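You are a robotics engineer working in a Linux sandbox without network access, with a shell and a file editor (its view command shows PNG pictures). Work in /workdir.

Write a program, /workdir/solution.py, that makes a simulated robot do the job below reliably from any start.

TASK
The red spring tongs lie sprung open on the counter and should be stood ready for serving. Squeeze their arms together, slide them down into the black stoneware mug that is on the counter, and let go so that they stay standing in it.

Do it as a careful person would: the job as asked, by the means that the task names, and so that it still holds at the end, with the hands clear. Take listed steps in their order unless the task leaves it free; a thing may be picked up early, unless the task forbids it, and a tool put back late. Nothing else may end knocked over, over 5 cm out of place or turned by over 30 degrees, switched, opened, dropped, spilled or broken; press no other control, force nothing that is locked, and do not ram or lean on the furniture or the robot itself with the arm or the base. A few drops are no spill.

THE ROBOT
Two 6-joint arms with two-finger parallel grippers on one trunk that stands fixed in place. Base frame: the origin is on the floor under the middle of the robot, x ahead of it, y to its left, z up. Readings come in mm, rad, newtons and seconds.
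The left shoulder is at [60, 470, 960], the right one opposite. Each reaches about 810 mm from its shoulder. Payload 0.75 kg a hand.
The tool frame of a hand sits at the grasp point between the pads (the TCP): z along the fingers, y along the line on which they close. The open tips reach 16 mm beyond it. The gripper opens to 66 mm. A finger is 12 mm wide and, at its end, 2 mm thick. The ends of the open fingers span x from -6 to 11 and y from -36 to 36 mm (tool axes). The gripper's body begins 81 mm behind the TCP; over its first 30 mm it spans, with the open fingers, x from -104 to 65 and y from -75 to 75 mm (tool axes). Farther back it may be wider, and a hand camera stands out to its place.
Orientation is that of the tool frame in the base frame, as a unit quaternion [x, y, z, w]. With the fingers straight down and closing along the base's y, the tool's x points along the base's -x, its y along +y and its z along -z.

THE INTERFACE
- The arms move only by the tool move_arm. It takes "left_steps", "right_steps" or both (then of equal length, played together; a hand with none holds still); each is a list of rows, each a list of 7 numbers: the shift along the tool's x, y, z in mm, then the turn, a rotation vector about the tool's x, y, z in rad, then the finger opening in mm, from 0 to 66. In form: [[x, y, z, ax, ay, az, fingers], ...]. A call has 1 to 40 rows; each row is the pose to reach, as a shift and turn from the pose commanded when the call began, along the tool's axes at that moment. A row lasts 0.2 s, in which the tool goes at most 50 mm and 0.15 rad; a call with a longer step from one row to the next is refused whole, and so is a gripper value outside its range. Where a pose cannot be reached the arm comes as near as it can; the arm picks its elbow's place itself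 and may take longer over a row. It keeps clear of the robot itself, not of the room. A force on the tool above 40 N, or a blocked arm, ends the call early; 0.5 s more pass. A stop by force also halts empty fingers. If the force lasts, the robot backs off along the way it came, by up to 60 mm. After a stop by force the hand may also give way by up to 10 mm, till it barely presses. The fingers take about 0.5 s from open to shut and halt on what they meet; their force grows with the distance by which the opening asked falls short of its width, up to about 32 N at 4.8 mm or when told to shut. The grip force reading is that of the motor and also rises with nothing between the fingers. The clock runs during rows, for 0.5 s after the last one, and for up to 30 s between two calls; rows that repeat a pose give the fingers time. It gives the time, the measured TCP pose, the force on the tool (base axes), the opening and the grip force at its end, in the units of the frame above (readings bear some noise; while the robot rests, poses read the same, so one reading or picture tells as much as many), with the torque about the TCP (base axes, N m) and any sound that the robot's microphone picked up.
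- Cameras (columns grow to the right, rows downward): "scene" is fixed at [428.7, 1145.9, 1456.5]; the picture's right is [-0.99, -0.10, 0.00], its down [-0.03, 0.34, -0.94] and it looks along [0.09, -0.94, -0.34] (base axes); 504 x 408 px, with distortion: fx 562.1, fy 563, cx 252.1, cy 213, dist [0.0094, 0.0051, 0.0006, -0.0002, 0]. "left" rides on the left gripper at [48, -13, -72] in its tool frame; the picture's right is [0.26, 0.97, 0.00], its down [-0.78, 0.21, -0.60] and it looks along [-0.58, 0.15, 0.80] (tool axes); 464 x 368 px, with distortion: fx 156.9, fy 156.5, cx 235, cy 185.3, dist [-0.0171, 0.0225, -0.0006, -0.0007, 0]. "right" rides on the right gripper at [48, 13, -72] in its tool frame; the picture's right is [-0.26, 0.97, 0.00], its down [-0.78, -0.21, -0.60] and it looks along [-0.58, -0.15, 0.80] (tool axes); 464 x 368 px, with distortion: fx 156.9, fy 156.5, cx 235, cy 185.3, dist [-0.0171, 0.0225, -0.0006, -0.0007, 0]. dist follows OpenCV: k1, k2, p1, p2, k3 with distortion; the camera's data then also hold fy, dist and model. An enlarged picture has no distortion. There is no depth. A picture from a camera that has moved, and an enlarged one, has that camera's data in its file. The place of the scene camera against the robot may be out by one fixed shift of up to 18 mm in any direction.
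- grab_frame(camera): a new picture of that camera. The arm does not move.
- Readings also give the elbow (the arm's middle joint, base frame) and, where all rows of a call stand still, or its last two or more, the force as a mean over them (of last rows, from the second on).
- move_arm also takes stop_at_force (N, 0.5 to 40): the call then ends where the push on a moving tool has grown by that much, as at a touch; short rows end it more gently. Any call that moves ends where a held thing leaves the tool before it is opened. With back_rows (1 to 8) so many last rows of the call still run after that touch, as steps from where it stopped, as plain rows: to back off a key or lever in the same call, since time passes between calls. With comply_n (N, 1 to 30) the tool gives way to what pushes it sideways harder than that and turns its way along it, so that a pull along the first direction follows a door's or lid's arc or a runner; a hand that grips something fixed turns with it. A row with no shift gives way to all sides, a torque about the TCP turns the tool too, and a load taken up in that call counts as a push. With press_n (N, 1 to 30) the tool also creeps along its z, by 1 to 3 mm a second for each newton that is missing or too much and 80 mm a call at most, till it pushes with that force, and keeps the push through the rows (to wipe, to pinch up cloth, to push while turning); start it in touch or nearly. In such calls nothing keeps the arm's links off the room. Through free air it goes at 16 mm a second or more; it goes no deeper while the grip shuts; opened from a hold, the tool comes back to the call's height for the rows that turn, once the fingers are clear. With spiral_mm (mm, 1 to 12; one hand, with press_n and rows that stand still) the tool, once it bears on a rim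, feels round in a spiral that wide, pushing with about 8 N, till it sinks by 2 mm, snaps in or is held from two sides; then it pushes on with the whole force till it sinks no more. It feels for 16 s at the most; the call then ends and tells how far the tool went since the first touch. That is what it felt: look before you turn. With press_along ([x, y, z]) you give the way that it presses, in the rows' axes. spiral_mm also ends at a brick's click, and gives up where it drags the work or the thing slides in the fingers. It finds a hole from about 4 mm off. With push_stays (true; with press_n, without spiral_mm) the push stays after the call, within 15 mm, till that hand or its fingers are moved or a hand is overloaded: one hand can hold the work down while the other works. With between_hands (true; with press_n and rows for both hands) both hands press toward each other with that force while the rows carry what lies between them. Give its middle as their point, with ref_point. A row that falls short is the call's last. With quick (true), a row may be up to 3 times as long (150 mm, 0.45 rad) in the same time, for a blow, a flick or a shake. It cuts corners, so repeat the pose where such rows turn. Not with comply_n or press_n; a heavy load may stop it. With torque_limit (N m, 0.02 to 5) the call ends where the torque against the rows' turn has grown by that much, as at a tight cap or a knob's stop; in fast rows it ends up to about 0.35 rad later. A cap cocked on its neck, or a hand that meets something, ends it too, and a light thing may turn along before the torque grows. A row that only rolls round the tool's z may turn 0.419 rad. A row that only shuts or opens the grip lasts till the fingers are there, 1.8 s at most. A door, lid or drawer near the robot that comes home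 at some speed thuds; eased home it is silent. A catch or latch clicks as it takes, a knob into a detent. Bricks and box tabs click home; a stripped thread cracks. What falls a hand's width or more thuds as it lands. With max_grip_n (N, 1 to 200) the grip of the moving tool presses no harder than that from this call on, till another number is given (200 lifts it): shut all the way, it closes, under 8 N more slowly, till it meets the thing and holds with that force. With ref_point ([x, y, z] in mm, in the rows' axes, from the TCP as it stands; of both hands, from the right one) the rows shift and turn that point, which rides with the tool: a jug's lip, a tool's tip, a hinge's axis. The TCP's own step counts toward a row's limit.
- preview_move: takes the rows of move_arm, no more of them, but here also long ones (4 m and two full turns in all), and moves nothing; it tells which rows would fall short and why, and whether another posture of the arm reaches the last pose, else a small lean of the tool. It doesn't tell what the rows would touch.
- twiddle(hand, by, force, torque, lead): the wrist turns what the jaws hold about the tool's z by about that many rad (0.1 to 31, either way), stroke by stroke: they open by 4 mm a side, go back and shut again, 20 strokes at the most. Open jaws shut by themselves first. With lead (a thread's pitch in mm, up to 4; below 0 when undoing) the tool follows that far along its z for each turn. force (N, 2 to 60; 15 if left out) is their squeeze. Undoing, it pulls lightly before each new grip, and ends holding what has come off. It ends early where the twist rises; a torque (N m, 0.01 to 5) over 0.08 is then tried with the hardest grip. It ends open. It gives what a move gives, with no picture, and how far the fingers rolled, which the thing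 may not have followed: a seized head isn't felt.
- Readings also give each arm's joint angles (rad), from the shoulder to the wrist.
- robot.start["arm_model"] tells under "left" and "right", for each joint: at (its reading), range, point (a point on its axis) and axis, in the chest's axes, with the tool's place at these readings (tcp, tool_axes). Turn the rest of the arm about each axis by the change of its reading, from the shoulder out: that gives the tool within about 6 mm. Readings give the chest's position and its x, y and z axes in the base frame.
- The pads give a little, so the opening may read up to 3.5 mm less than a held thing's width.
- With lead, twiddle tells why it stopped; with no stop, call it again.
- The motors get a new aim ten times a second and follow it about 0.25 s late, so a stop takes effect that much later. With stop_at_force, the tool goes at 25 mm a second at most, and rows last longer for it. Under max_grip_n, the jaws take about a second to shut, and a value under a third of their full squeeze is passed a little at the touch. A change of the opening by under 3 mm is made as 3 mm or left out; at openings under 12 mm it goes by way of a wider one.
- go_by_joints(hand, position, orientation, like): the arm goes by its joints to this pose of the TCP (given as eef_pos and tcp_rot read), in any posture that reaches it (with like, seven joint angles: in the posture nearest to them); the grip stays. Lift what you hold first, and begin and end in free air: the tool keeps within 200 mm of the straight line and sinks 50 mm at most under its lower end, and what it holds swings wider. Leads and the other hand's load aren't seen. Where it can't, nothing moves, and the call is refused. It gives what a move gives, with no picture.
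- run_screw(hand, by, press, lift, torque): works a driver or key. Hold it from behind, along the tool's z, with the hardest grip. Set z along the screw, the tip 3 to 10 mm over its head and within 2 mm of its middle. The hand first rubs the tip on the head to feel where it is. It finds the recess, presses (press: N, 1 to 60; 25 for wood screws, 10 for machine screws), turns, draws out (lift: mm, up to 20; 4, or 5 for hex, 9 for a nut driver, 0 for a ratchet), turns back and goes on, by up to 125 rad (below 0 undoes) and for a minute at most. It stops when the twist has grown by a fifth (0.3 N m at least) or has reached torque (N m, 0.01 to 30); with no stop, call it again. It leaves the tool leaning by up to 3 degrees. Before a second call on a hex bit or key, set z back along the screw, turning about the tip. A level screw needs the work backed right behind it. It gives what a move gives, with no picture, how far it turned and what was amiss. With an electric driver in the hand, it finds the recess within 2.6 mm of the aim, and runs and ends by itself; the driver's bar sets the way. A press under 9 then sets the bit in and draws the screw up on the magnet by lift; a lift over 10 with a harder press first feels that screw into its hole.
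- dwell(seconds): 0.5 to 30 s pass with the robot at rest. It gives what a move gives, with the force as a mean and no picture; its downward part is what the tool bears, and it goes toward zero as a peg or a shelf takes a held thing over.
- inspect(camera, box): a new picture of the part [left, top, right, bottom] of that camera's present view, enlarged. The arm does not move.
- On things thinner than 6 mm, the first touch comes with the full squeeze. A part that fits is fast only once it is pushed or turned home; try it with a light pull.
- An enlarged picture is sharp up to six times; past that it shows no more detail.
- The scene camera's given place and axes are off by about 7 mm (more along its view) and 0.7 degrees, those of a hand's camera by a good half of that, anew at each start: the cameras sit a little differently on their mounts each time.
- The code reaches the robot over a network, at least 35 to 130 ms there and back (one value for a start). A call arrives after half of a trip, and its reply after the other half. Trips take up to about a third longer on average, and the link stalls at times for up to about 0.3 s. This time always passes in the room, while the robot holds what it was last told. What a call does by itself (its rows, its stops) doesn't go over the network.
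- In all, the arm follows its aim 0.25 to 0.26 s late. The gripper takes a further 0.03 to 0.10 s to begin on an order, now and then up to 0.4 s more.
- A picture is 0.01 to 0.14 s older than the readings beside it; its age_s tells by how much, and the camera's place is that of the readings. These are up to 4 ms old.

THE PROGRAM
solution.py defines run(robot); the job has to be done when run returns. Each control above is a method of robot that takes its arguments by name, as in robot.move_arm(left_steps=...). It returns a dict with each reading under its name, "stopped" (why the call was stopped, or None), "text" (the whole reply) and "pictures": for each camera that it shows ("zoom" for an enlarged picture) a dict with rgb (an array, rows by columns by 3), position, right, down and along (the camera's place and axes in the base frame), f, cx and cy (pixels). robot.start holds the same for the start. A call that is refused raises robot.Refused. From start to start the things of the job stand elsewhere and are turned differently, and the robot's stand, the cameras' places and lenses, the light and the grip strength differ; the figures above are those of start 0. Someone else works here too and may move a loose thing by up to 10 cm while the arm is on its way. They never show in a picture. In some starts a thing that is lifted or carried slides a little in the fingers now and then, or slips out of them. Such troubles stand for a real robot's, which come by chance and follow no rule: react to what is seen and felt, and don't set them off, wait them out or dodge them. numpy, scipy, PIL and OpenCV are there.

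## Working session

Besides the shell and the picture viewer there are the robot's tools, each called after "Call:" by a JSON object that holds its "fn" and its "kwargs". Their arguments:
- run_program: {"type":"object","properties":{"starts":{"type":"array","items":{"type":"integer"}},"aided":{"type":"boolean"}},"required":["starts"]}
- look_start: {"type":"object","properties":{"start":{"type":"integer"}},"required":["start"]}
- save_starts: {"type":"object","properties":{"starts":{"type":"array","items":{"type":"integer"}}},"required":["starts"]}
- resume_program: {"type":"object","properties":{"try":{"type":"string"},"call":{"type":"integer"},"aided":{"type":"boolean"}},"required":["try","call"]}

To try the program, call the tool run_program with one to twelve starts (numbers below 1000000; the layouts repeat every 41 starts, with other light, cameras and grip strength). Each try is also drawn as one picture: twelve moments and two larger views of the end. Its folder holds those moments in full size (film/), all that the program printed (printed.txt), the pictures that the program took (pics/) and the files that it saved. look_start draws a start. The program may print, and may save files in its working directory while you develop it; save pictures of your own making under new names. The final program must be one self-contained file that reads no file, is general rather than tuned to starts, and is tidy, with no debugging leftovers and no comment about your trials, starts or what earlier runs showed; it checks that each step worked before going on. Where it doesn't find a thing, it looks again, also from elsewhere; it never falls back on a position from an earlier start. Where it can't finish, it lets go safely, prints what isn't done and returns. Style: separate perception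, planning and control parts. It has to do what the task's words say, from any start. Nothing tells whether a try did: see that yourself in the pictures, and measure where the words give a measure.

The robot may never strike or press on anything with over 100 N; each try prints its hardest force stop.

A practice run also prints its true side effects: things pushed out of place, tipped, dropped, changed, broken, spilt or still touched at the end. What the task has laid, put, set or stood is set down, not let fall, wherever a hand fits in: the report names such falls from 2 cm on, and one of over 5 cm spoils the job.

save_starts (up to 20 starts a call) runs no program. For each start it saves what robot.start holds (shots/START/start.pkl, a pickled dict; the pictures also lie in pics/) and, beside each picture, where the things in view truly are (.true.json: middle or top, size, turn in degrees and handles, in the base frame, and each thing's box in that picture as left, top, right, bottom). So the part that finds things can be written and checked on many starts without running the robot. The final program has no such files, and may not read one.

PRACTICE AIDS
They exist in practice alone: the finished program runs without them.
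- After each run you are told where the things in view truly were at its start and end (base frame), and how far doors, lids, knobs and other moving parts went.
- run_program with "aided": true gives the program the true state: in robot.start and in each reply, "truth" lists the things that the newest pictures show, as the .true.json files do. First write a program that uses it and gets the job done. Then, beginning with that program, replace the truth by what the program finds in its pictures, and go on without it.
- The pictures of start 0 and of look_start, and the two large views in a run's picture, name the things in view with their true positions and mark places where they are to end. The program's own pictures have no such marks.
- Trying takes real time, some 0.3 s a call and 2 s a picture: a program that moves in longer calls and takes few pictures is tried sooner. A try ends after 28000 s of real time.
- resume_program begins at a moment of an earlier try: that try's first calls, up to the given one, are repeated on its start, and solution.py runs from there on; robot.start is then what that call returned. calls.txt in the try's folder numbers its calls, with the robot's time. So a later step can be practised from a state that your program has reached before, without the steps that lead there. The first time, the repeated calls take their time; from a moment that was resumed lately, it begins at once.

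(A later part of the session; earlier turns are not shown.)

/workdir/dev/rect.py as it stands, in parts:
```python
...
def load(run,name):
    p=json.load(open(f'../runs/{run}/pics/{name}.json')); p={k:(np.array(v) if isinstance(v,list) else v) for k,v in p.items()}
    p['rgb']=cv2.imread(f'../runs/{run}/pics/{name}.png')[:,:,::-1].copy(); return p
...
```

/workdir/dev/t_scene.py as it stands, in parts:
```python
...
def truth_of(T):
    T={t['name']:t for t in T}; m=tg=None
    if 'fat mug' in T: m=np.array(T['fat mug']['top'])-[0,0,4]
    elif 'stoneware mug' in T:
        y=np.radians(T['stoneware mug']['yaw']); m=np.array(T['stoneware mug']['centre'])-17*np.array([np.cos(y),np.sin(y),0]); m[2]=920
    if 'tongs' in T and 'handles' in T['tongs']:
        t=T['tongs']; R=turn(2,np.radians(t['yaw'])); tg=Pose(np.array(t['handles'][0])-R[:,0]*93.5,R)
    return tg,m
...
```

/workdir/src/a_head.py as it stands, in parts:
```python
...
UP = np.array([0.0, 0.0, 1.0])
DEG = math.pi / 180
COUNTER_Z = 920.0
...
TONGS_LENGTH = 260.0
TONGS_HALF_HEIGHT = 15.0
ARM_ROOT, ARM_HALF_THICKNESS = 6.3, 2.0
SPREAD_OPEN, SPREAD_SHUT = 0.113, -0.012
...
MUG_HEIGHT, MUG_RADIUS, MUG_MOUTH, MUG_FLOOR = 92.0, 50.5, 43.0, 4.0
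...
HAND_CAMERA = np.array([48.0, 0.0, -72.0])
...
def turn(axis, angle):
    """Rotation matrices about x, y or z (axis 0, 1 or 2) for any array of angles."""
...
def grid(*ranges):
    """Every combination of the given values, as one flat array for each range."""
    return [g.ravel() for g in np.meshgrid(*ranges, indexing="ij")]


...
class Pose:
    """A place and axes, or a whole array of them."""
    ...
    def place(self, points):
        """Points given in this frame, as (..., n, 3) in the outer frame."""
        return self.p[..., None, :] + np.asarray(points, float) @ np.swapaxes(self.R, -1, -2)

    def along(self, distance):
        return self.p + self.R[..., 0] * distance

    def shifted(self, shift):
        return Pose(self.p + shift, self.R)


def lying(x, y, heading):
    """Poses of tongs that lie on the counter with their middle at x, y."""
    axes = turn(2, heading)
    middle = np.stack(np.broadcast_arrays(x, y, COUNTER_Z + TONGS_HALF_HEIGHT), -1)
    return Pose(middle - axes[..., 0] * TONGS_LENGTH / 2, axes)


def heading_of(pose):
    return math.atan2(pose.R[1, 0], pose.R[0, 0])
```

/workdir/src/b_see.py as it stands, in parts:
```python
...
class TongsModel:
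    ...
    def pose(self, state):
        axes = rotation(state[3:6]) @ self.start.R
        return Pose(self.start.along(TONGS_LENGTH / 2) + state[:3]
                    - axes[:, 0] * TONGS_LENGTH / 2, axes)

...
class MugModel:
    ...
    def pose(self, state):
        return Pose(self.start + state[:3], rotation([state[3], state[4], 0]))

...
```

View /workdir/m.png

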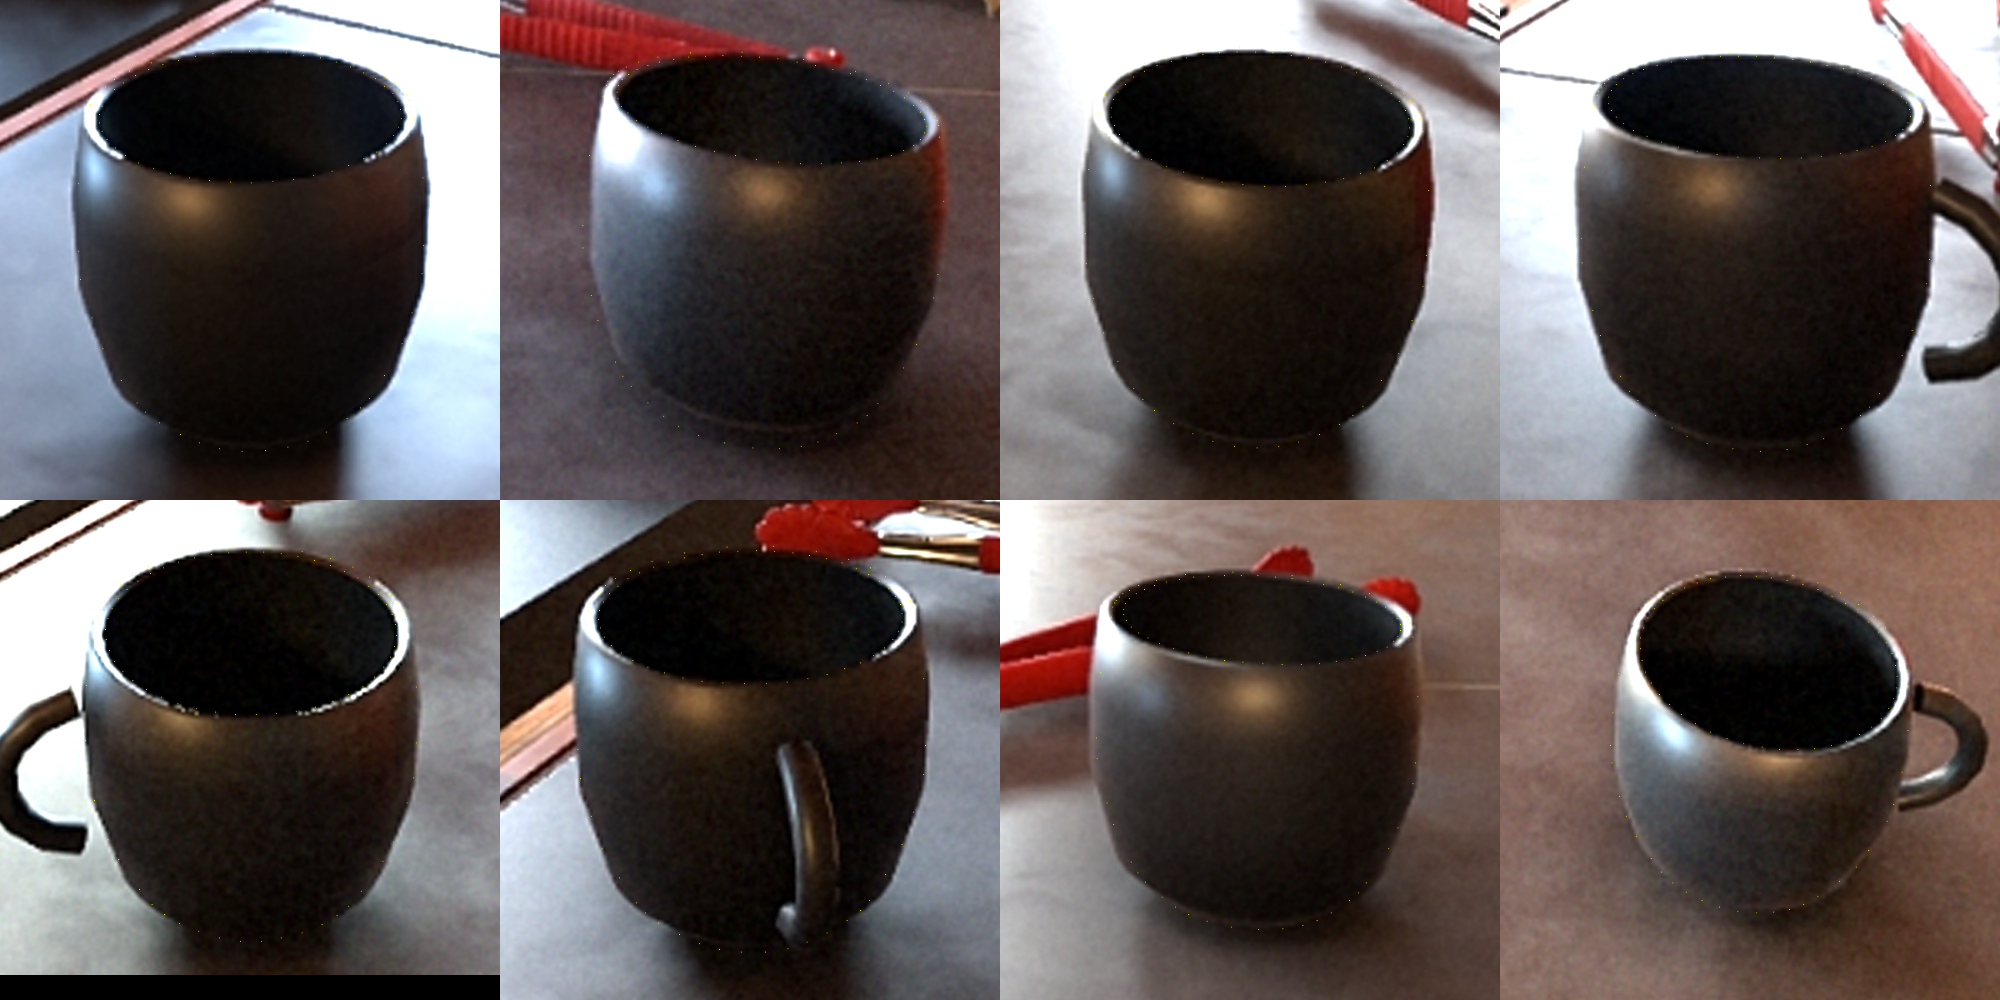

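```bash
cd /workdir/src && cat > c_plan.py <<'E'
# ======================================================================================
# Planning
# ======================================================================================

# Balls (x, y, z, radius) that cover the open hand, in the tool frame, and the squeezed tongs.
FINGER_BALLS = np.array([(2, side * y, z, r) for side in (-1, 1)
                         for y, z, r in ((35, 10, 7), (42, -15, 17), (48, -48, 26))], float)
BODY_BALLS = np.array([(0, 60, -97, 27), (0, -60, -97, 27), (0, 25, -100, 33), (0, -25, -100, 33),
                       (50, 0, -78, 20), (-93, 0, -124, 33), (-10, 0, -140, 40),
                       (-5, 0, -190, 42)], float)
HAND_BALLS = np.vstack([FINGER_BALLS, BODY_BALLS])
TONGS_BALLS = np.array([(x, 0, 0, 16) for x in np.linspace(-8, TONGS_LENGTH - 14, 8)])
HANDLE_REACH, HANDLE_TOP = 90.0, 80.0

# Free room: above what stands on the counter, before the things at its back, under the racks.
CLEAR_Z, BACK_X, RACK_X, RACK_Z, CEILING_Z = 1025.0, 735.0, 690.0, 1240.0, 1450.0
LAYING_X = (345.0, 610.0)

HOVER = 45.0
ENTRY_HEIGHT = MUG_HEIGHT + 40
RELAY_COST = 7.0


def short_of(value, wanted, scale, least=-np.inf):
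    """A cost that grows as a value falls below what is wanted, and is endless below `least`."""
    return np.where(value >= least, (np.maximum(wanted - value, 0) / scale) ** 2, np.inf)


class Kinematics:
    """An arm with a spherical wrist. Joints are signed as on the right arm; the wrist's bend
    is kept positive, so that each pose has one posture."""
    USED = [0, 1, 3, 4, 5, 6]

    def __init__(self, model, chest):
        points = np.array(model["point"], float)
        mirror = np.sign(model["axis"][0][2])
        upper, facing = points[3] - points[1], mirror * model["at"][0]
        self.shoulder = points[1] + chest
        self.upper = np.linalg.norm(upper)
        self.fore = np.linalg.norm(points[5] - points[3])
        self.hand = np.linalg.norm(model["tcp"] - points[5])
        self.crank = math.atan2(upper @ turn(2, facing)[:, 0], upper[2]) - model["at"][1]
        self.signs = np.array([mirror, 1, 1, mirror, 1, mirror])
        self.limits = np.array(model["range"], float)[self.USED]

    def joints(self, angles):
        return np.array(angles, float)[self.USED] * self.signs

    def chain(self, q):
        """Elbow, wrist and tool pose."""
        waist = turn(2, q[..., 0])
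        elbow = self.shoulder + self.upper * (waist @ turn(1, q[..., 1] + self.crank))[..., 2]
        forearm = waist @ turn(1, q[..., 1] + q[..., 2])
        wrist = elbow + self.fore * forearm[..., 2]
        axes = forearm @ turn(2, q[..., 3]) @ turn(1, q[..., 4]) @ turn(2, q[..., 5])
        return elbow, wrist, Pose(wrist + self.hand * axes[..., 2], axes)

    def forward(self, q):
        return self.chain(q)[2]

    def inverse(self, pose):
        """Joints for tool poses; out of reach, the elbow comes out straight."""
        wrist = pose.p - self.hand * pose.R[..., 2] - self.shoulder
        bend = np.arccos(np.clip(((wrist ** 2).sum(-1) - self.upper ** 2 - self.fore ** 2)
                                 / (2 * self.upper * self.fore), -1, 1))
        lean = (np.arctan2(np.hypot(wrist[..., 0], wrist[..., 1]), wrist[..., 2])
                - np.arctan2(self.fore * np.sin(bend), self.upper + self.fore * np.cos(bend)))
        waist = np.arctan2(wrist[..., 1], wrist[..., 0])
        rest = np.swapaxes(turn(2, waist) @ turn(1, lean + bend), -1, -2) @ pose.R
        return np.stack([waist, lean - self.crank, bend + self.crank,
                         np.arctan2(rest[..., 1, 2], rest[..., 0, 2]),
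                         np.arccos(np.clip(rest[..., 2, 2], -1, 1)),
                         np.arctan2(rest[..., 2, 1], -rest[..., 2, 0])], -1)

    def spare(self, q):
        """How far the joints are from their limits, and the elbow and wrist from straight."""
        return (np.minimum(q - self.limits[:, 0], self.limits[:, 1] - q).min(-1),
                q[..., 2] - self.crank, q[..., 4])

    def strain(self, q):
        limit, elbow, wrist = self.spare(q)
        return (short_of(limit, 0.3, 0.12, 0.06) + short_of(elbow, 0.85, 0.2, 0.36)
                + short_of(wrist, 0.65, 0.18, 0.28))

    def possible(self, q):
        limit, elbow, wrist = self.spare(q)
        return bool(np.all((limit > 0.01) & (elbow > 0.15) & (wrist > 0.1)))

    def balls(self, q, held=None):
        """Centres and radii of balls round the hand, the forearm and any tongs that it holds."""
        elbow, wrist, tool = self.chain(q)
        share = np.linspace(0, 0.8, 5)[:, None]
        centres = [tool.place(HAND_BALLS[:, :3]),
                   elbow[..., None, :] * (1 - share) + wrist[..., None, :] * share]
        radii = [HAND_BALLS[:, 3], np.full(5, 38.0)]
        if held is not None:
            centres.append((tool @ held).place(TONGS_BALLS[:, :3]))
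            radii.append(TONGS_BALLS[:, 3])
        return np.concatenate(centres, -2), np.concatenate(radii)


def cylinder_gap(centres, radii, foot, radius, height):
    aside = np.linalg.norm((centres - foot)[..., :2], axis=-1) - radius
    above = centres[..., 2] - foot[2] - height
    return (np.hypot(np.maximum(aside, 0), np.maximum(above, 0))
            + np.minimum(np.maximum(aside, above), 0) - radii).min(-1)


def mug_cost(centres, radii, mug, wanted):
    """Cost of coming near the mug's body, or near wherever its handle may point."""
    return (short_of(cylinder_gap(centres, radii, mug, MUG_RADIUS, MUG_HEIGHT), wanted, wanted / 2, 4)
            + short_of(cylinder_gap(centres, radii, mug, HANDLE_REACH, HANDLE_TOP), wanted / 2, 12))


def room_gaps(centres, radii):
    """Least distances of balls to the things on the counter, and to those behind and overhead."""
    x, z = centres[..., 0] + radii, centres[..., 2]
    behind = np.minimum(BACK_X - x, np.maximum(RACK_X - x, RACK_Z - z - radii))
    return (z - radii - CLEAR_Z).min(-1), np.minimum(behind, CEILING_Z - z - radii).min(-1)


def ball_gap(centres, radii, others):
    apart = np.linalg.norm(centres[..., None, :] - others[0], axis=-1)
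    return (apart - radii[:, None] - others[1]).min((-1, -2))


@dataclass(frozen=True)
class Grasp:
    """A hold across both arms, `station` mm from the pivot. The fingers are pitched towards the
    tips and rolled about the tongs; a flipped hand has its camera on the tips' side."""
    station: float
    pitch: float
    roll: float
    flip: float

    def __getitem__(self, index):
        return Grasp(self.station[index], self.pitch[index], self.roll[index], self.flip[index])

    def tool(self):
        """The tool's pose in the frame of the lying tongs, its tips just off the counter."""
        axes = turn(0, self.roll) @ turn(1, math.pi - self.pitch) @ turn(2, self.flip)
        tips = [(x, y, 16) for x in (-6, 11) for y in (-34, 34)]
        lowest = (tips @ axes[..., 2, :, None])[..., 0].min(-1)
        height = 3 - TONGS_HALF_HEIGHT - lowest
        return Pose(np.stack([self.station - height * np.tan(self.pitch),
                              -height * np.tan(self.roll), height], -1), axes)

    def held(self):
        """The tongs' pose in the tool frame once the pads have squared them up."""
        tool = self.tool()
        squared = replace(self, roll=0 * self.roll).tool()
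        return Pose(tool.p * (1, 0, 1), squared.R).inverse()

    def cost(self):
        body = self.held().inverse().place(BODY_BALLS[:, :3])
        over_tongs = (body[..., 2] - BODY_BALLS[:, 3] - TONGS_HALF_HEIGHT).min(-1)
        return (((self.station - 110) / 16) ** 2 + (self.pitch / (30 * DEG)) ** 2
                + (self.roll / (7 * DEG)) ** 2 + short_of(over_tongs, 25, 9, 6))


@dataclass(frozen=True)
class Plan:
    """Which hand takes the tongs and how, and whether it is to pass them on."""
    hand: str
    grasp: Grasp
    relay: bool


def backed_off(tool, distance):
    return tool.shifted(-tool.R[..., 2] * distance)


def upright(mug, bearing, lean, height):
    """Tongs with their tips `height` above the mug's foot, for a hand that points along
    `bearing`; a positive lean tips their top away from that hand."""
    axes = turn(2, bearing) @ turn(1, math.pi / 2 + lean) @ turn(0, math.pi)
    centring = turn(2, bearing)[..., 0] * (-0.35 * MUG_HEIGHT * np.tan(lean))[..., None]
    return Pose(mug + UP * height + centring - axes[..., 0] * TONGS_LENGTH, axes)


class Planner:
    """Chooses grasps, laying spots, viewpoints and ways by their cost."""

    def __init__(self, arms):
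        self.arms = arms
        self.grasps = Grasp(*grid([65.0, 95.0, 110.0, 125.0, 140.0], np.arange(-45, 46, 5) * DEG,
                                  np.array([-22, -14, -7, 0, 7, 14, 22]) * DEG, [0, math.pi]))
        self.grasps = self.grasps[np.isfinite(self.grasps.cost())]

    def counter_cost(self, hand, tool, mug):
        """Cost of bringing the hand down to these tool poses at the counter."""
        arm = self.arms[hand]
        low, high = arm.inverse(tool), arm.inverse(backed_off(tool, HOVER))
        jump = np.where(np.abs(low - high).max(-1) < 0.8, 0, np.inf)
        return (np.maximum(arm.strain(low), arm.strain(high)) + jump
                + mug_cost(tool.place(HAND_BALLS[:, :3]), HAND_BALLS[:, 3], mug, 30))

    def insertion(self, hand, held, mug):
        """Least cost, bearing and lean of standing the tongs in the mug, for each hold."""
        arm = self.arms[hand]
        bearing, lean = grid(np.arange(-150, 151, 6) * DEG, np.arange(-16, 9, 4) * DEG)
        tool = held.inverse()[..., None, :] if held.p.ndim == 1 else held.inverse()[:, None]
        high = arm.inverse(upright(mug, bearing, lean, ENTRY_HEIGHT) @ tool)
        bottom = upright(mug, bearing, lean, MUG_FLOOR) @ tool
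        low = arm.inverse(bottom)
        leaving = arm.inverse(backed_off(bottom, 70))
        jump = np.maximum(np.abs(low - high), np.abs(low - leaving)).max(-1)
        body = bottom.place(BODY_BALLS[:, :3])
        cost = (np.maximum(arm.strain(high), arm.strain(low)) + 0.3 * arm.strain(leaving)
                + short_of(-jump, -0.5, 0.3, -1.1) + ((lean - 4 * DEG) / (10 * DEG)) ** 2
                + mug_cost(body, BODY_BALLS[:, 3], mug, 20)
                + short_of((body[..., 2] - BODY_BALLS[:, 3]).min(-1), COUNTER_Z + 40, 15, COUNTER_Z + 15)
                + short_of(room_gaps(body, BODY_BALLS[:, 3])[1], 0, 15))
        best = cost.argmin(-1)
        return cost.min(-1), bearing[best], lean[best]

    def finishing_costs(self, hand, mug):
        """The insertion's cost for each grasp; the roll makes no difference to it."""
        kinds = np.c_[self.grasps.station, self.grasps.pitch, self.grasps.flip]
        kinds, index = np.unique(kinds, axis=0, return_inverse=True)
        held = Grasp(kinds[:, 0], kinds[:, 1], np.zeros(len(kinds)), kinds[:, 2]).held()
        return self.insertion(hand, held, mug)[0][index.ravel()]

    def spots(self, mug, xs, ys, step):
        """Free places to lay the tongs, and their costs."""
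        spots = lying(*grid(xs, ys, np.arange(0, 360, step) * DEG))
        corners = spots.place([(x, side * (ARM_ROOT + x * SPREAD_OPEN), 0)
                               for x in np.linspace(-10, TONGS_LENGTH, 6) for side in (-1, 1)])
        cost = (short_of(corners[..., 0].min(-1), LAYING_X[0] + 25, 20, LAYING_X[0])
                + short_of(-corners[..., 0].max(-1), 25 - LAYING_X[1], 20, -LAYING_X[1])
                + short_of(cylinder_gap(corners, 0, mug, HANDLE_REACH, HANDLE_TOP), 50, 20, 20))
        return spots[np.isfinite(cost)], cost[np.isfinite(cost)]

    def relay_spots(self, taker, mug):
        """Places between the arms, each with the cost for `taker` to finish the job from there."""
        spots, cost = self.spots(mug, np.arange(380, 561, 20.0), np.arange(-180, 181, 20.0), 15)
        finish = self.finishing_costs(taker, mug) + self.grasps.cost()
        good = np.argsort(np.where(self.grasps.roll == 0, finish, np.inf))[:50]
        good = good[np.isfinite(finish[good])]
        if not len(good) or not len(cost):
            return spots[:0], cost[:0]
        taking = self.counter_cost(taker, spots[:, None] @ self.grasps[good].tool(), mug)
        cost = cost + (1.5 * taking + finish[good]).min(1)
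        return spots[np.isfinite(cost)], cost[np.isfinite(cost)]

    def laying(self, hand, grasp, spots, spot_costs, mug):
        """Cost, spot and tool pose of the best way to lay down the tongs held in this grasp."""
        if not len(spot_costs):
            return np.inf, None, None
        rolls = np.array([-7, 0, 7]) * DEG
        tilted = Pose(UP * np.abs(np.sin(rolls))[:, None] * 34, turn(0, rolls))
        tools = spots[:, None] @ (tilted @ replace(grasp, roll=0.0).tool())
        cost = self.counter_cost(hand, tools, mug) + spot_costs[:, None] + (rolls / (6 * DEG)) ** 2
        best = np.unravel_index(cost.argmin(), cost.shape)
        return cost[best], spots[best[0]], tools[best]

    def plan(self, tongs, mug):
        """The cheapest way to get the lying tongs into the mug, or None."""
        options = []
        for hand in self.arms:
            taking = self.counter_cost(hand, tongs @ self.grasps.tool(), mug) + self.grasps.cost()
            if not np.isfinite(taking).any():
                continue
            direct = taking + self.finishing_costs(hand, mug)
            options.append((direct.min(), Plan(hand, self.grasps[direct.argmin()], False)))
            if direct.min() < taking.min() + RELAY_COST:
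                continue
            spots, spot_costs = self.relay_spots(other_hand(hand), mug)
            for i in np.argsort(taking)[:24]:
                passing = self.laying(hand, self.grasps[i], spots, spot_costs, mug)[0]
                options.append((taking[i] + passing + RELAY_COST, Plan(hand, self.grasps[i], True)))
        options = [option for option in options if np.isfinite(option[0])]
        return min(options, key=lambda option: option[0])[1] if options else None

    def viewpoint(self, hand, target, distance, slope, bearing, others):
        """Joints that show the target clear of the fingers, looking along `bearing` if possible."""
        arm = self.arms[hand]
        swing, dip, far = grid(np.arange(-180, 180, 8) * DEG, slope + np.array([-12, 0, 12]) * DEG,
                               distance * np.array([1, 1.2, 1.5]))
        sight = turn(2, bearing + swing) @ turn(1, math.pi / 2 + dip)
        axes = sight @ turn(1, 14 * DEG) @ turn(0, 6 * DEG * arm.signs[0] * -1)
        q = arm.inverse(Pose(target - sight[..., 2] * far[:, None] - axes @ HAND_CAMERA, axes))
        centres, radii = arm.balls(q)
        low, behind = room_gaps(centres, radii)
        cost = (arm.strain(q) + (swing / (25 * DEG)) ** 2 + ((dip - slope) / (12 * DEG)) ** 2
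                + 5 * (far / distance - 1) + short_of(low, 30, 15, 0) + short_of(behind, 30, 15, 0)
                + short_of(ball_gap(centres, radii, others), 70, 20, 30))
        return q[cost.argmin()] if np.isfinite(cost.min()) else None

    def parking(self, hand):
        arm = self.arms[hand]
        return arm.inverse(Pose(arm.shoulder + (270, 0, 210), turn(1, 165 * DEG)))

    def way(self, hand, start, goal, held, mug, others):
        """Joint waypoints from start to goal, lifted and timed so as to keep clear of things."""
        arm = self.arms[hand]
        t = np.linspace(0, 1, 33)[:, None]
        waist, wrist, lift, fold = grid([0, -0.9, 0.9], [0, -0.9, 0.9], [0, 0.12, 0.28, 0.5],
                                        [0, -0.2, 0.2, 0.45])
        zero = np.zeros(len(lift))
        early = np.c_[waist, zero, zero, wrist, wrist, wrist][:, None]
        bulge = np.c_[zero, -lift, fold, zero, zero, zero][:, None]
        ways = (start + (goal - start) * (t + early * t * (1 - t))
                + bulge * np.sin(math.pi * t) ** 0.8)
        centres, radii = arm.balls(ways, held)
        low, behind = room_gaps(centres, radii)
        cost = (short_of(low, 10, 10) + short_of(behind, 10, 10)
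                + short_of(ball_gap(centres, radii, others), 60, 8)
                + short_of(arm.spare(ways)[0], 0.05, 0.005) + short_of(arm.spare(ways)[1], 0.4, 0.03))
        if mug is not None:
            cost += short_of(cylinder_gap(centres, radii, mug, HANDLE_REACH, MUG_HEIGHT), 30, 5)
        length = np.linalg.norm(np.diff(arm.forward(ways).p, axis=1), axis=-1).sum(1)
        return ways[(cost.mean(1) + length / 300 + 0.05 * np.abs(early).sum((1, 2))).argmin()]


def other_hand(hand):
    return "right" if hand == "left" else "left"


E
cd ../dev; cat > t_plan.py <<'E'
from t_scene import *
exec(open('../src/c_plan.py').read())
for i in range(31):
    s=pickle.load(open(f'../shots/{i}/start.pkl','rb'))
    tg,m=truth_of(sum([json.load(open(f'../shots/{i}/pics/000_{c}.true.json'))['things'] for c in ('scene','left','right')],[]))
    P=Planner({h:Kinematics(s['arm_model'][h],np.array(s['chest position'])) for h in ('left','right')})
    out=f'{i} mug {m[:2].round()} '
    for leg in range(3):
        t0=time.time(); p=P.plan(tg,m); dt=time.time()-t0
        if p is None: out+='NONE'; break
        g=p.grasp; c=P.counter_cost(p.hand,tg@g.tool(),m)
        out+=f'| {p.hand[0]} s{g.station:.0f} p{g.pitch/DEG:.0f} r{g.roll/DEG:.0f} f{g.flip/3:.0f} c{c:.1f}+{g.cost():.1f} ({dt:.1f}s) '
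        if not p.relay:
            c,b,l=P.insertion(p.hand,g.held(),m); c,b,l=[float(np.ravel(x)[0]) for x in (c,b,l)]
            q=P.arms[p.hand].inverse(upright(m,np.array(b),np.array(l),ENTRY_HEIGHT)@g.held().inverse())
            out+=f'INS c{c:.1f} b{b/DEG:.0f} l{l/DEG:.0f} q{q.round(1)}'; break
        c,tg,tool=P.laying(p.hand,g,*P.relay_spots(other_hand(p.hand),m),m)
        out+=f'lay {tg.along(130)[:2].round()} {heading_of(tg)/DEG:.0f} c{c:.1f} '
    print(out)
E
sed -i 's/tool = held.inverse()\[..., None, :\] if held.p.ndim == 1 else held.inverse()\[:, None\]/tool = held.inverse() if held.p.ndim == 1 else held.inverse()[:, None]/' ../src/c_plan.py; python3 t_plan.py
```

```text
0 mug [ 729. -130.] | l s110 p25 r0 f1 c0.0+0.7 (0.6s) lay [400. -80.] -75 c8.6 | r s95 p-10 r0 f1 c0.1+1.0 (0.8s) INS c6.7 b12 l-8 q[ 0.6  0.7  0.8 -2.3  0.5  2.2]
1 mug [410.   0.] | l s110 p5 r0 f0 c0.0+0.0 (0.1s) INS c0.0 b-96 l4 q[-0.6  0.4  1.2 -1.4  1.1 -1.7]
2 mug [547. -75.] | l s95 p-5 r14 f1 c0.2+4.9 (0.1s) INS c3.0 b-30 l-8 q[-1.   0.6  1.   2.1  0.5 -2. ]
3 mug [ 495. -266.] | r s110 p20 r0 f0 c0.0+0.4 (0.1s) INS c0.0 b-42 l4 q[ 0.8  0.3  1.1 -1.2  1.6 -1.8]
4 mug [508.   5.] | l s110 p10 r0 f0 c0.2+0.1 (0.1s) INS c0.3 b-78 l0 q[-0.6  0.5  1.  -1.2  0.8 -1.9]
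5 mug [ 636. -109.] | l s110 p30 r-7 f1 c0.0+2.1 (0.6s) lay [ 400. -100.] -75 c2.0 | r s110 p0 r0 f1 c0.1+0.0 (0.6s) INS c1.1 b6 l0 q[ 0.7  0.5  1.  -1.5  0.6  1.5]
6 mug [518. -65.] | l s110 p5 r0 f1 c0.0+0.0 (0.1s) INS c2.2 b-72 l-4 q[-0.7  0.6  0.9 -1.4  0.6  1.4]
7 mug [ 504. -153.] | l s110 p-20 r0 f0 c0.0+0.4 (0.4s) lay [400.  40.] 75 c0.8 | r s110 p20 r0 f1 c0.0+0.4 (0.5s) INS c0.0 b-12 l4 q[ 0.9  0.3  1.1 -1.   1.3  1.2]
8 mug [ 574. -216.] | r s110 p30 r-7 f1 c0.4+2.1 (0.6s) INS c0.0 b6 l4 q[ 0.6  0.3  1.  -0.5  1.   0.6]
9 mug [ 547. -255.] | r s110 p10 r0 f0 c0.2+0.1 (0.6s) INS c0.0 b-36 l4 q[ 0.8  0.4  1.1 -1.3  1.4 -1.7]
10 mug [ 623. -121.] | l s110 p-25 r0 f1 c0.0+0.8 (0.4s) lay [400.   0.] 90 c1.3 | r s110 p15 r0 f0 c0.1+0.2 (0.6s) INS c0.9 b6 l-4 q[ 0.7  0.4  1.  -1.1  0.7 -2. ]
11 mug [ 533. -188.] | l s110 p-25 r0 f0 c0.2+0.7 (0.4s) lay [400.   0.] 90 c0.4 | r s110 p15 r0 f1 c0.1+0.2 (0.5s) INS c0.0 b-18 l4 q[ 0.9  0.3  1.1 -1.2  1.2  1.3]
12 mug [ 705. -159.] | l s95 p30 r0 f0 c0.0+3.1 (0.5s) lay [ 400. -100.] -75 c3.5 | r s95 p-5 r0 f1 c0.0+0.9 (0.7s) INS c2.2 b48 l-4 q[ 0.3  0.6  0.9  1.8  0.5 -1.7]
13 mug [ 422. -140.] | l s110 p5 r-7 f1 c0.3+1.0 (0.3s) INS c2.1 b-36 l-4 q[-1.2  0.6  0.9  1.4  0.6 -1.4]
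14 mug [ 470. -121.] | l s95 p0 r0 f1 c0.0+0.9 (0.1s) INS c2.5 b-78 l-8 q[-0.8  0.6  0.9 -1.7  0.6  1.7]
15 mug [ 598. -184.] | l s110 p30 r7 f1 c0.0+2.1 (0.7s) lay [ 400. -100.] -75 c1.4 | r s110 p0 r0 f0 c0.1+0.0 (0.6s) INS c0.4 b66 l4 q[0.2 0.4 1.2 1.5 0.9 1.6]
16 mug [ 499. -176.] | l s110 p0 r14 f1 c0.7+4.0 (0.3s) lay [400. 100.] 75 c2.8 | r s110 p30 r0 f1 c0.5+1.7 (0.5s) INS c0.0 b-6 l4 q[ 0.8  0.2  1.1 -0.8  1.2  1. ]
17 mug [570. -42.] | l s95 p-5 r-7 f1 c0.7+1.9 (0.1s) INS c2.3 b-24 l-4 q[-0.9  0.6  0.9  1.8  0.5 -1.7]
18 mug [ 536. -192.] | r s95 p30 r-7 f0 c2.5+3.3 (0.5s) INS c0.0 b54 l4 q[0.4 0.2 1.  0.5 1.1 2.5]
19 mug [543. -61.] | l s95 p0 r0 f1 c0.0+0.9 (0.1s) INS c2.4 b-24 l-8 q[-1.   0.6  0.9  1.7  0.6 -1.7]
20 mug [ 486. -129.] | l s95 p-5 r7 f1 c0.4+1.9 (0.1s) INS c3.5 b-36 l-8 q[-1.1  0.7  0.9  2.   0.5 -2. ]
21 mug [472. -96.] | l s95 p-10 r0 f1 c0.2+1.0 (0.1s) INS c2.6 b-30 l0 q[-1.1  0.6  0.9  1.8  0.6 -1.8]
22 mug [551. -55.] | l s110 p20 r-7 f1 c0.4+1.4 (0.1s) INS c4.7 b-24 l-12 q[-1.   0.6  0.8  1.1  0.7 -1.1]
23 mug [ 505. -151.] | l s110 p-20 r0 f0 c0.1+0.4 (0.7s) lay [400.  40.] 75 c0.8 | r s110 p20 r0 f1 c0.0+0.4 (0.4s) INS c0.0 b-6 l4 q[ 0.9  0.3  1.1 -1.   1.1  1.2]
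24 mug [ 458. -159.] | l s95 p0 r0 f1 c0.0+0.9 (0.3s) INS c5.1 b-78 l-12 q[-0.9  0.7  0.8 -1.9  0.5  1.8]
25 mug [ 514. -192.] | l s110 p-20 r0 f0 c0.0+0.4 (0.6s) lay [400.  40.] 90 c0.8 | r s110 p25 r0 f1 c0.0+0.7 (0.5s) INS c0.0 b-12 l4 q[ 0.8  0.2  1.1 -0.9  1.2  1.1]
26 mug [525. -32.] | l s110 p0 r14 f1 c0.1+4.0 (0.1s) INS c0.6 b-72 l0 q[-0.6  0.5  1.  -1.5  0.6  1.5]
27 mug [477.  20.] | l s110 p5 r0 f0 c0.0+0.0 (0.1s) INS c0.0 b-84 l4 q[-0.6  0.4  1.1 -1.3  0.9 -1.8]
28 mug [449.  22.] | l s110 p5 r0 f0 c0.0+0.0 (0.2s) INS c0.0 b-90 l4 q[-0.6  0.4  1.1 -1.4  1.  -1.7]
29 mug [613. -26.] | l s95 p-5 r0 f1 c0.0+0.9 (0.1s) INS c4.9 b-60 l-8 q[-0.6  0.7  0.8 -1.9  0.5  1.9]
30 mug [ 574. -102.] | l s110 p-5 r0 f0 c0.5+0.0 (0.3s) lay [400.  80.] 75 c2.8 | r s110 p25 r0 f1 c0.5+0.7 (0.5s) INS c0.8 b60 l-4 q[ 0.4  0.4  1.   0.8  0.8 -0.9]
```

```bash
cd /workdir; ls -la . src dev; cat src/a_head.py
```

```text
.:
total 15704
drwxr-xr-x  8 agent agent    4096 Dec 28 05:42 .
drwxr-xr-x 22 root  root     4096 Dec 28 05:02 ..
drwxr-xr-x  2 agent agent    4096 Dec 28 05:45 dev
-rw-r--r--  1 agent agent 2077301 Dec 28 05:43 m.png
-rw-r--r--  1 agent agent 3180108 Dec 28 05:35 m2.png
drwxr-xr-x  2 agent agent    4096 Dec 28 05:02 pics
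drwxr-xr-x  9 agent agent    4096 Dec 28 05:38 runs
-rw-r--r--  1 agent agent 4100211 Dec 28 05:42 sheet0.png
-rw-r--r--  1 agent agent 4203972 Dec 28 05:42 sheet1.png
-rw-r--r--  1 agent agent 2460166 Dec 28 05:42 sheet2.png
drwxr-xr-x 33 agent agent    4096 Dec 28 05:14 shots
-rw-r--r--  1 agent agent    7813 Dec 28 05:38 solution.py
drwxr-xr-x  2 agent agent    4096 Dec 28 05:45 src
drwxr-xr-x  3 agent agent    4096 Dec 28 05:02 start0
-rw-r--r--  1 agent agent     703 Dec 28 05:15 tools_sheet.py

dev:
total 72
drwxr-xr-x 2 agent agent 4096 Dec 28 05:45 .
drwxr-xr-x 8 agent agent 4096 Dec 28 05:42 ..
-rw-r--r-- 1 agent agent  882 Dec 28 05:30 an2.py
-rw-r--r-- 1 agent agent  836 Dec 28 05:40 an4.py
-rw-r--r-- 1 agent agent 2301 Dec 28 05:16 base.py
-rw-r--r-- 1 agent agent 2750 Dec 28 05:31 ctl.py
-rw-r--r-- 1 agent agent 1841 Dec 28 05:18 e1.py
-rw-r--r-- 1 agent agent 1343 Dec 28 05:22 e2.py
-rw-r--r-- 1 agent agent 2037 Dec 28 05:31 e3.py
-rw-r--r-- 1 agent agent 1029 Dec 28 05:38 e4.py
-rw-r--r-- 1 agent agent 1733 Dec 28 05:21 kin.py
-rw-r--r-- 1 agent agent 4034 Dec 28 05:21 lib.py
-rw-r--r-- 1 agent agent  513 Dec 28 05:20 mont.py
-rw-r--r-- 1 agent agent 1669 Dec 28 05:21 reach.py
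-rw-r--r-- 1 agent agent 1409 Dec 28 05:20 rect.py
-rw-r--r-- 1 agent agent 1205 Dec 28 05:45 t_plan.py
-rw-r--r-- 1 agent agent  422 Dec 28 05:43 t_prof.py
-rw-r--r-- 1 agent agent 2391 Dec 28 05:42 t_scene.py

src:
total 52
drwxr-xr-x 2 agent agent  4096 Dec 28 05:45 .
drwxr-xr-x 8 agent agent  4096 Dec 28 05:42 ..
-rw-r--r-- 1 agent agent  3845 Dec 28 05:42 a_head.py
-rw-r--r-- 1 agent agent 19715 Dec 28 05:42 b_see.py
-rw-r--r-- 1 agent agent 16540 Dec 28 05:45 c_plan.py
"""Stand the red spring tongs, tips down, in the black mug.

A hand squeezes the tongs' arms together, turns them upright and lowers them into the mug while
the other hand's camera watches. Where no arm reaches both things, the first lays the tongs down
within reach of the second. Lengths are in mm, angles in rad, places in the base frame.
"""
import math
from dataclasses import dataclass, replace
from functools import cached_property

import cv2
import numpy as np
from scipy.spatial.transform import Rotation

# ======================================================================================
# Geometry and the shapes of things
# ======================================================================================

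UP = np.array([0.0, 0.0, 1.0])
DEG = math.pi / 180
COUNTER_Z = 920.0
SEARCH_X, SEARCH_Y = (270.0, 860.0), (-480.0, 560.0)

# The tongs' frame sits in the pivot: x towards the tips, y the way the arms spread.
TONGS_LENGTH = 260.0
TONGS_HALF_HEIGHT = 15.0
ARM_ROOT, ARM_HALF_THICKNESS = 6.3, 2.0
SPREAD_OPEN, SPREAD_SHUT = 0.113, -0.012
SLEEVE = ((16.5, 9.5), (160.0, 8.8))
HEAD = ((203, 3), (206, 6), (214, 9), (224, 13.5), (235, 15), (247, 13), (256, 8), (260, 3))

# The mug's frame sits in the middle of its foot; the profile lists (height, radius).
MUG_PROFILE = ((0, 30.0), (8, 38.0), (25, 46.0), (45, 50.5), (70, 50.0), (92, 46.5))
MUG_HEIGHT, MUG_RADIUS, MUG_MOUTH, MUG_FLOOR = 92.0, 50.5, 43.0, 4.0

# One finger as (x, y beyond the pad, z) corners in the tool frame.
FINGER = np.array([(x, y, z) for z, xs, ys in ((16, (-6, 9), (0, 3)), (-42, (-28, 28), (3, 29)),
                                               (-62, (-24, 24), (6, 30)))
                   for x in xs for y in ys], float)
HAND_CAMERA = np.array([48.0, 0.0, -72.0])


def unit(v):
    return v / np.maximum(np.linalg.norm(v, axis=-1, keepdims=True), 1e-9)


def turn(axis, angle):
    """Rotation matrices about x, y or z (axis 0, 1 or 2) for any array of angles."""
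    angle = np.asarray(angle, float)
    i, j = (axis + 1) % 3, (axis + 2) % 3
    out = np.zeros(angle.shape + (3, 3))
    out[..., axis, axis] = 1
    out[..., i, i] = out[..., j, j] = np.cos(angle)
    out[..., j, i] = np.sin(angle)
    out[..., i, j] = -np.sin(angle)
    return out


def rotation(vector):
    return Rotation.from_rotvec(vector).as_matrix()


def rotation_vector(matrix):
    return Rotation.from_matrix(matrix).as_rotvec()


def wrapped(angle):
    return (angle + math.pi) % (2 * math.pi) - math.pi


def grid(*ranges):
    """Every combination of the given values, as one flat array for each range."""
    return [g.ravel() for g in np.meshgrid(*ranges, indexing="ij")]


@dataclass(frozen=True)
class Pose:
    """A place and axes, or a whole array of them."""
    p: np.ndarray
    R: np.ndarray

    def __matmul__(self, other):
        return Pose(self.p + (self.R @ other.p[..., None])[..., 0], self.R @ other.R)

    def __getitem__(self, index):
        return Pose(self.p[index], self.R[index])

    def inverse(self):
        back = np.swapaxes(self.R, -1, -2)
        return Pose(-(back @ self.p[..., None])[..., 0], back)

    def place(self, points):
        """Points given in this frame, as (..., n, 3) in the outer frame."""
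        return self.p[..., None, :] + np.asarray(points, float) @ np.swapaxes(self.R, -1, -2)

    def along(self, distance):
        return self.p + self.R[..., 0] * distance

    def shifted(self, shift):
        return Pose(self.p + shift, self.R)


def lying(x, y, heading):
    """Poses of tongs that lie on the counter with their middle at x, y."""
    axes = turn(2, heading)
    middle = np.stack(np.broadcast_arrays(x, y, COUNTER_Z + TONGS_HALF_HEIGHT), -1)
    return Pose(middle - axes[..., 0] * TONGS_LENGTH / 2, axes)


def heading_of(pose):
    return math.atan2(pose.R[1, 0], pose.R[0, 0])
```

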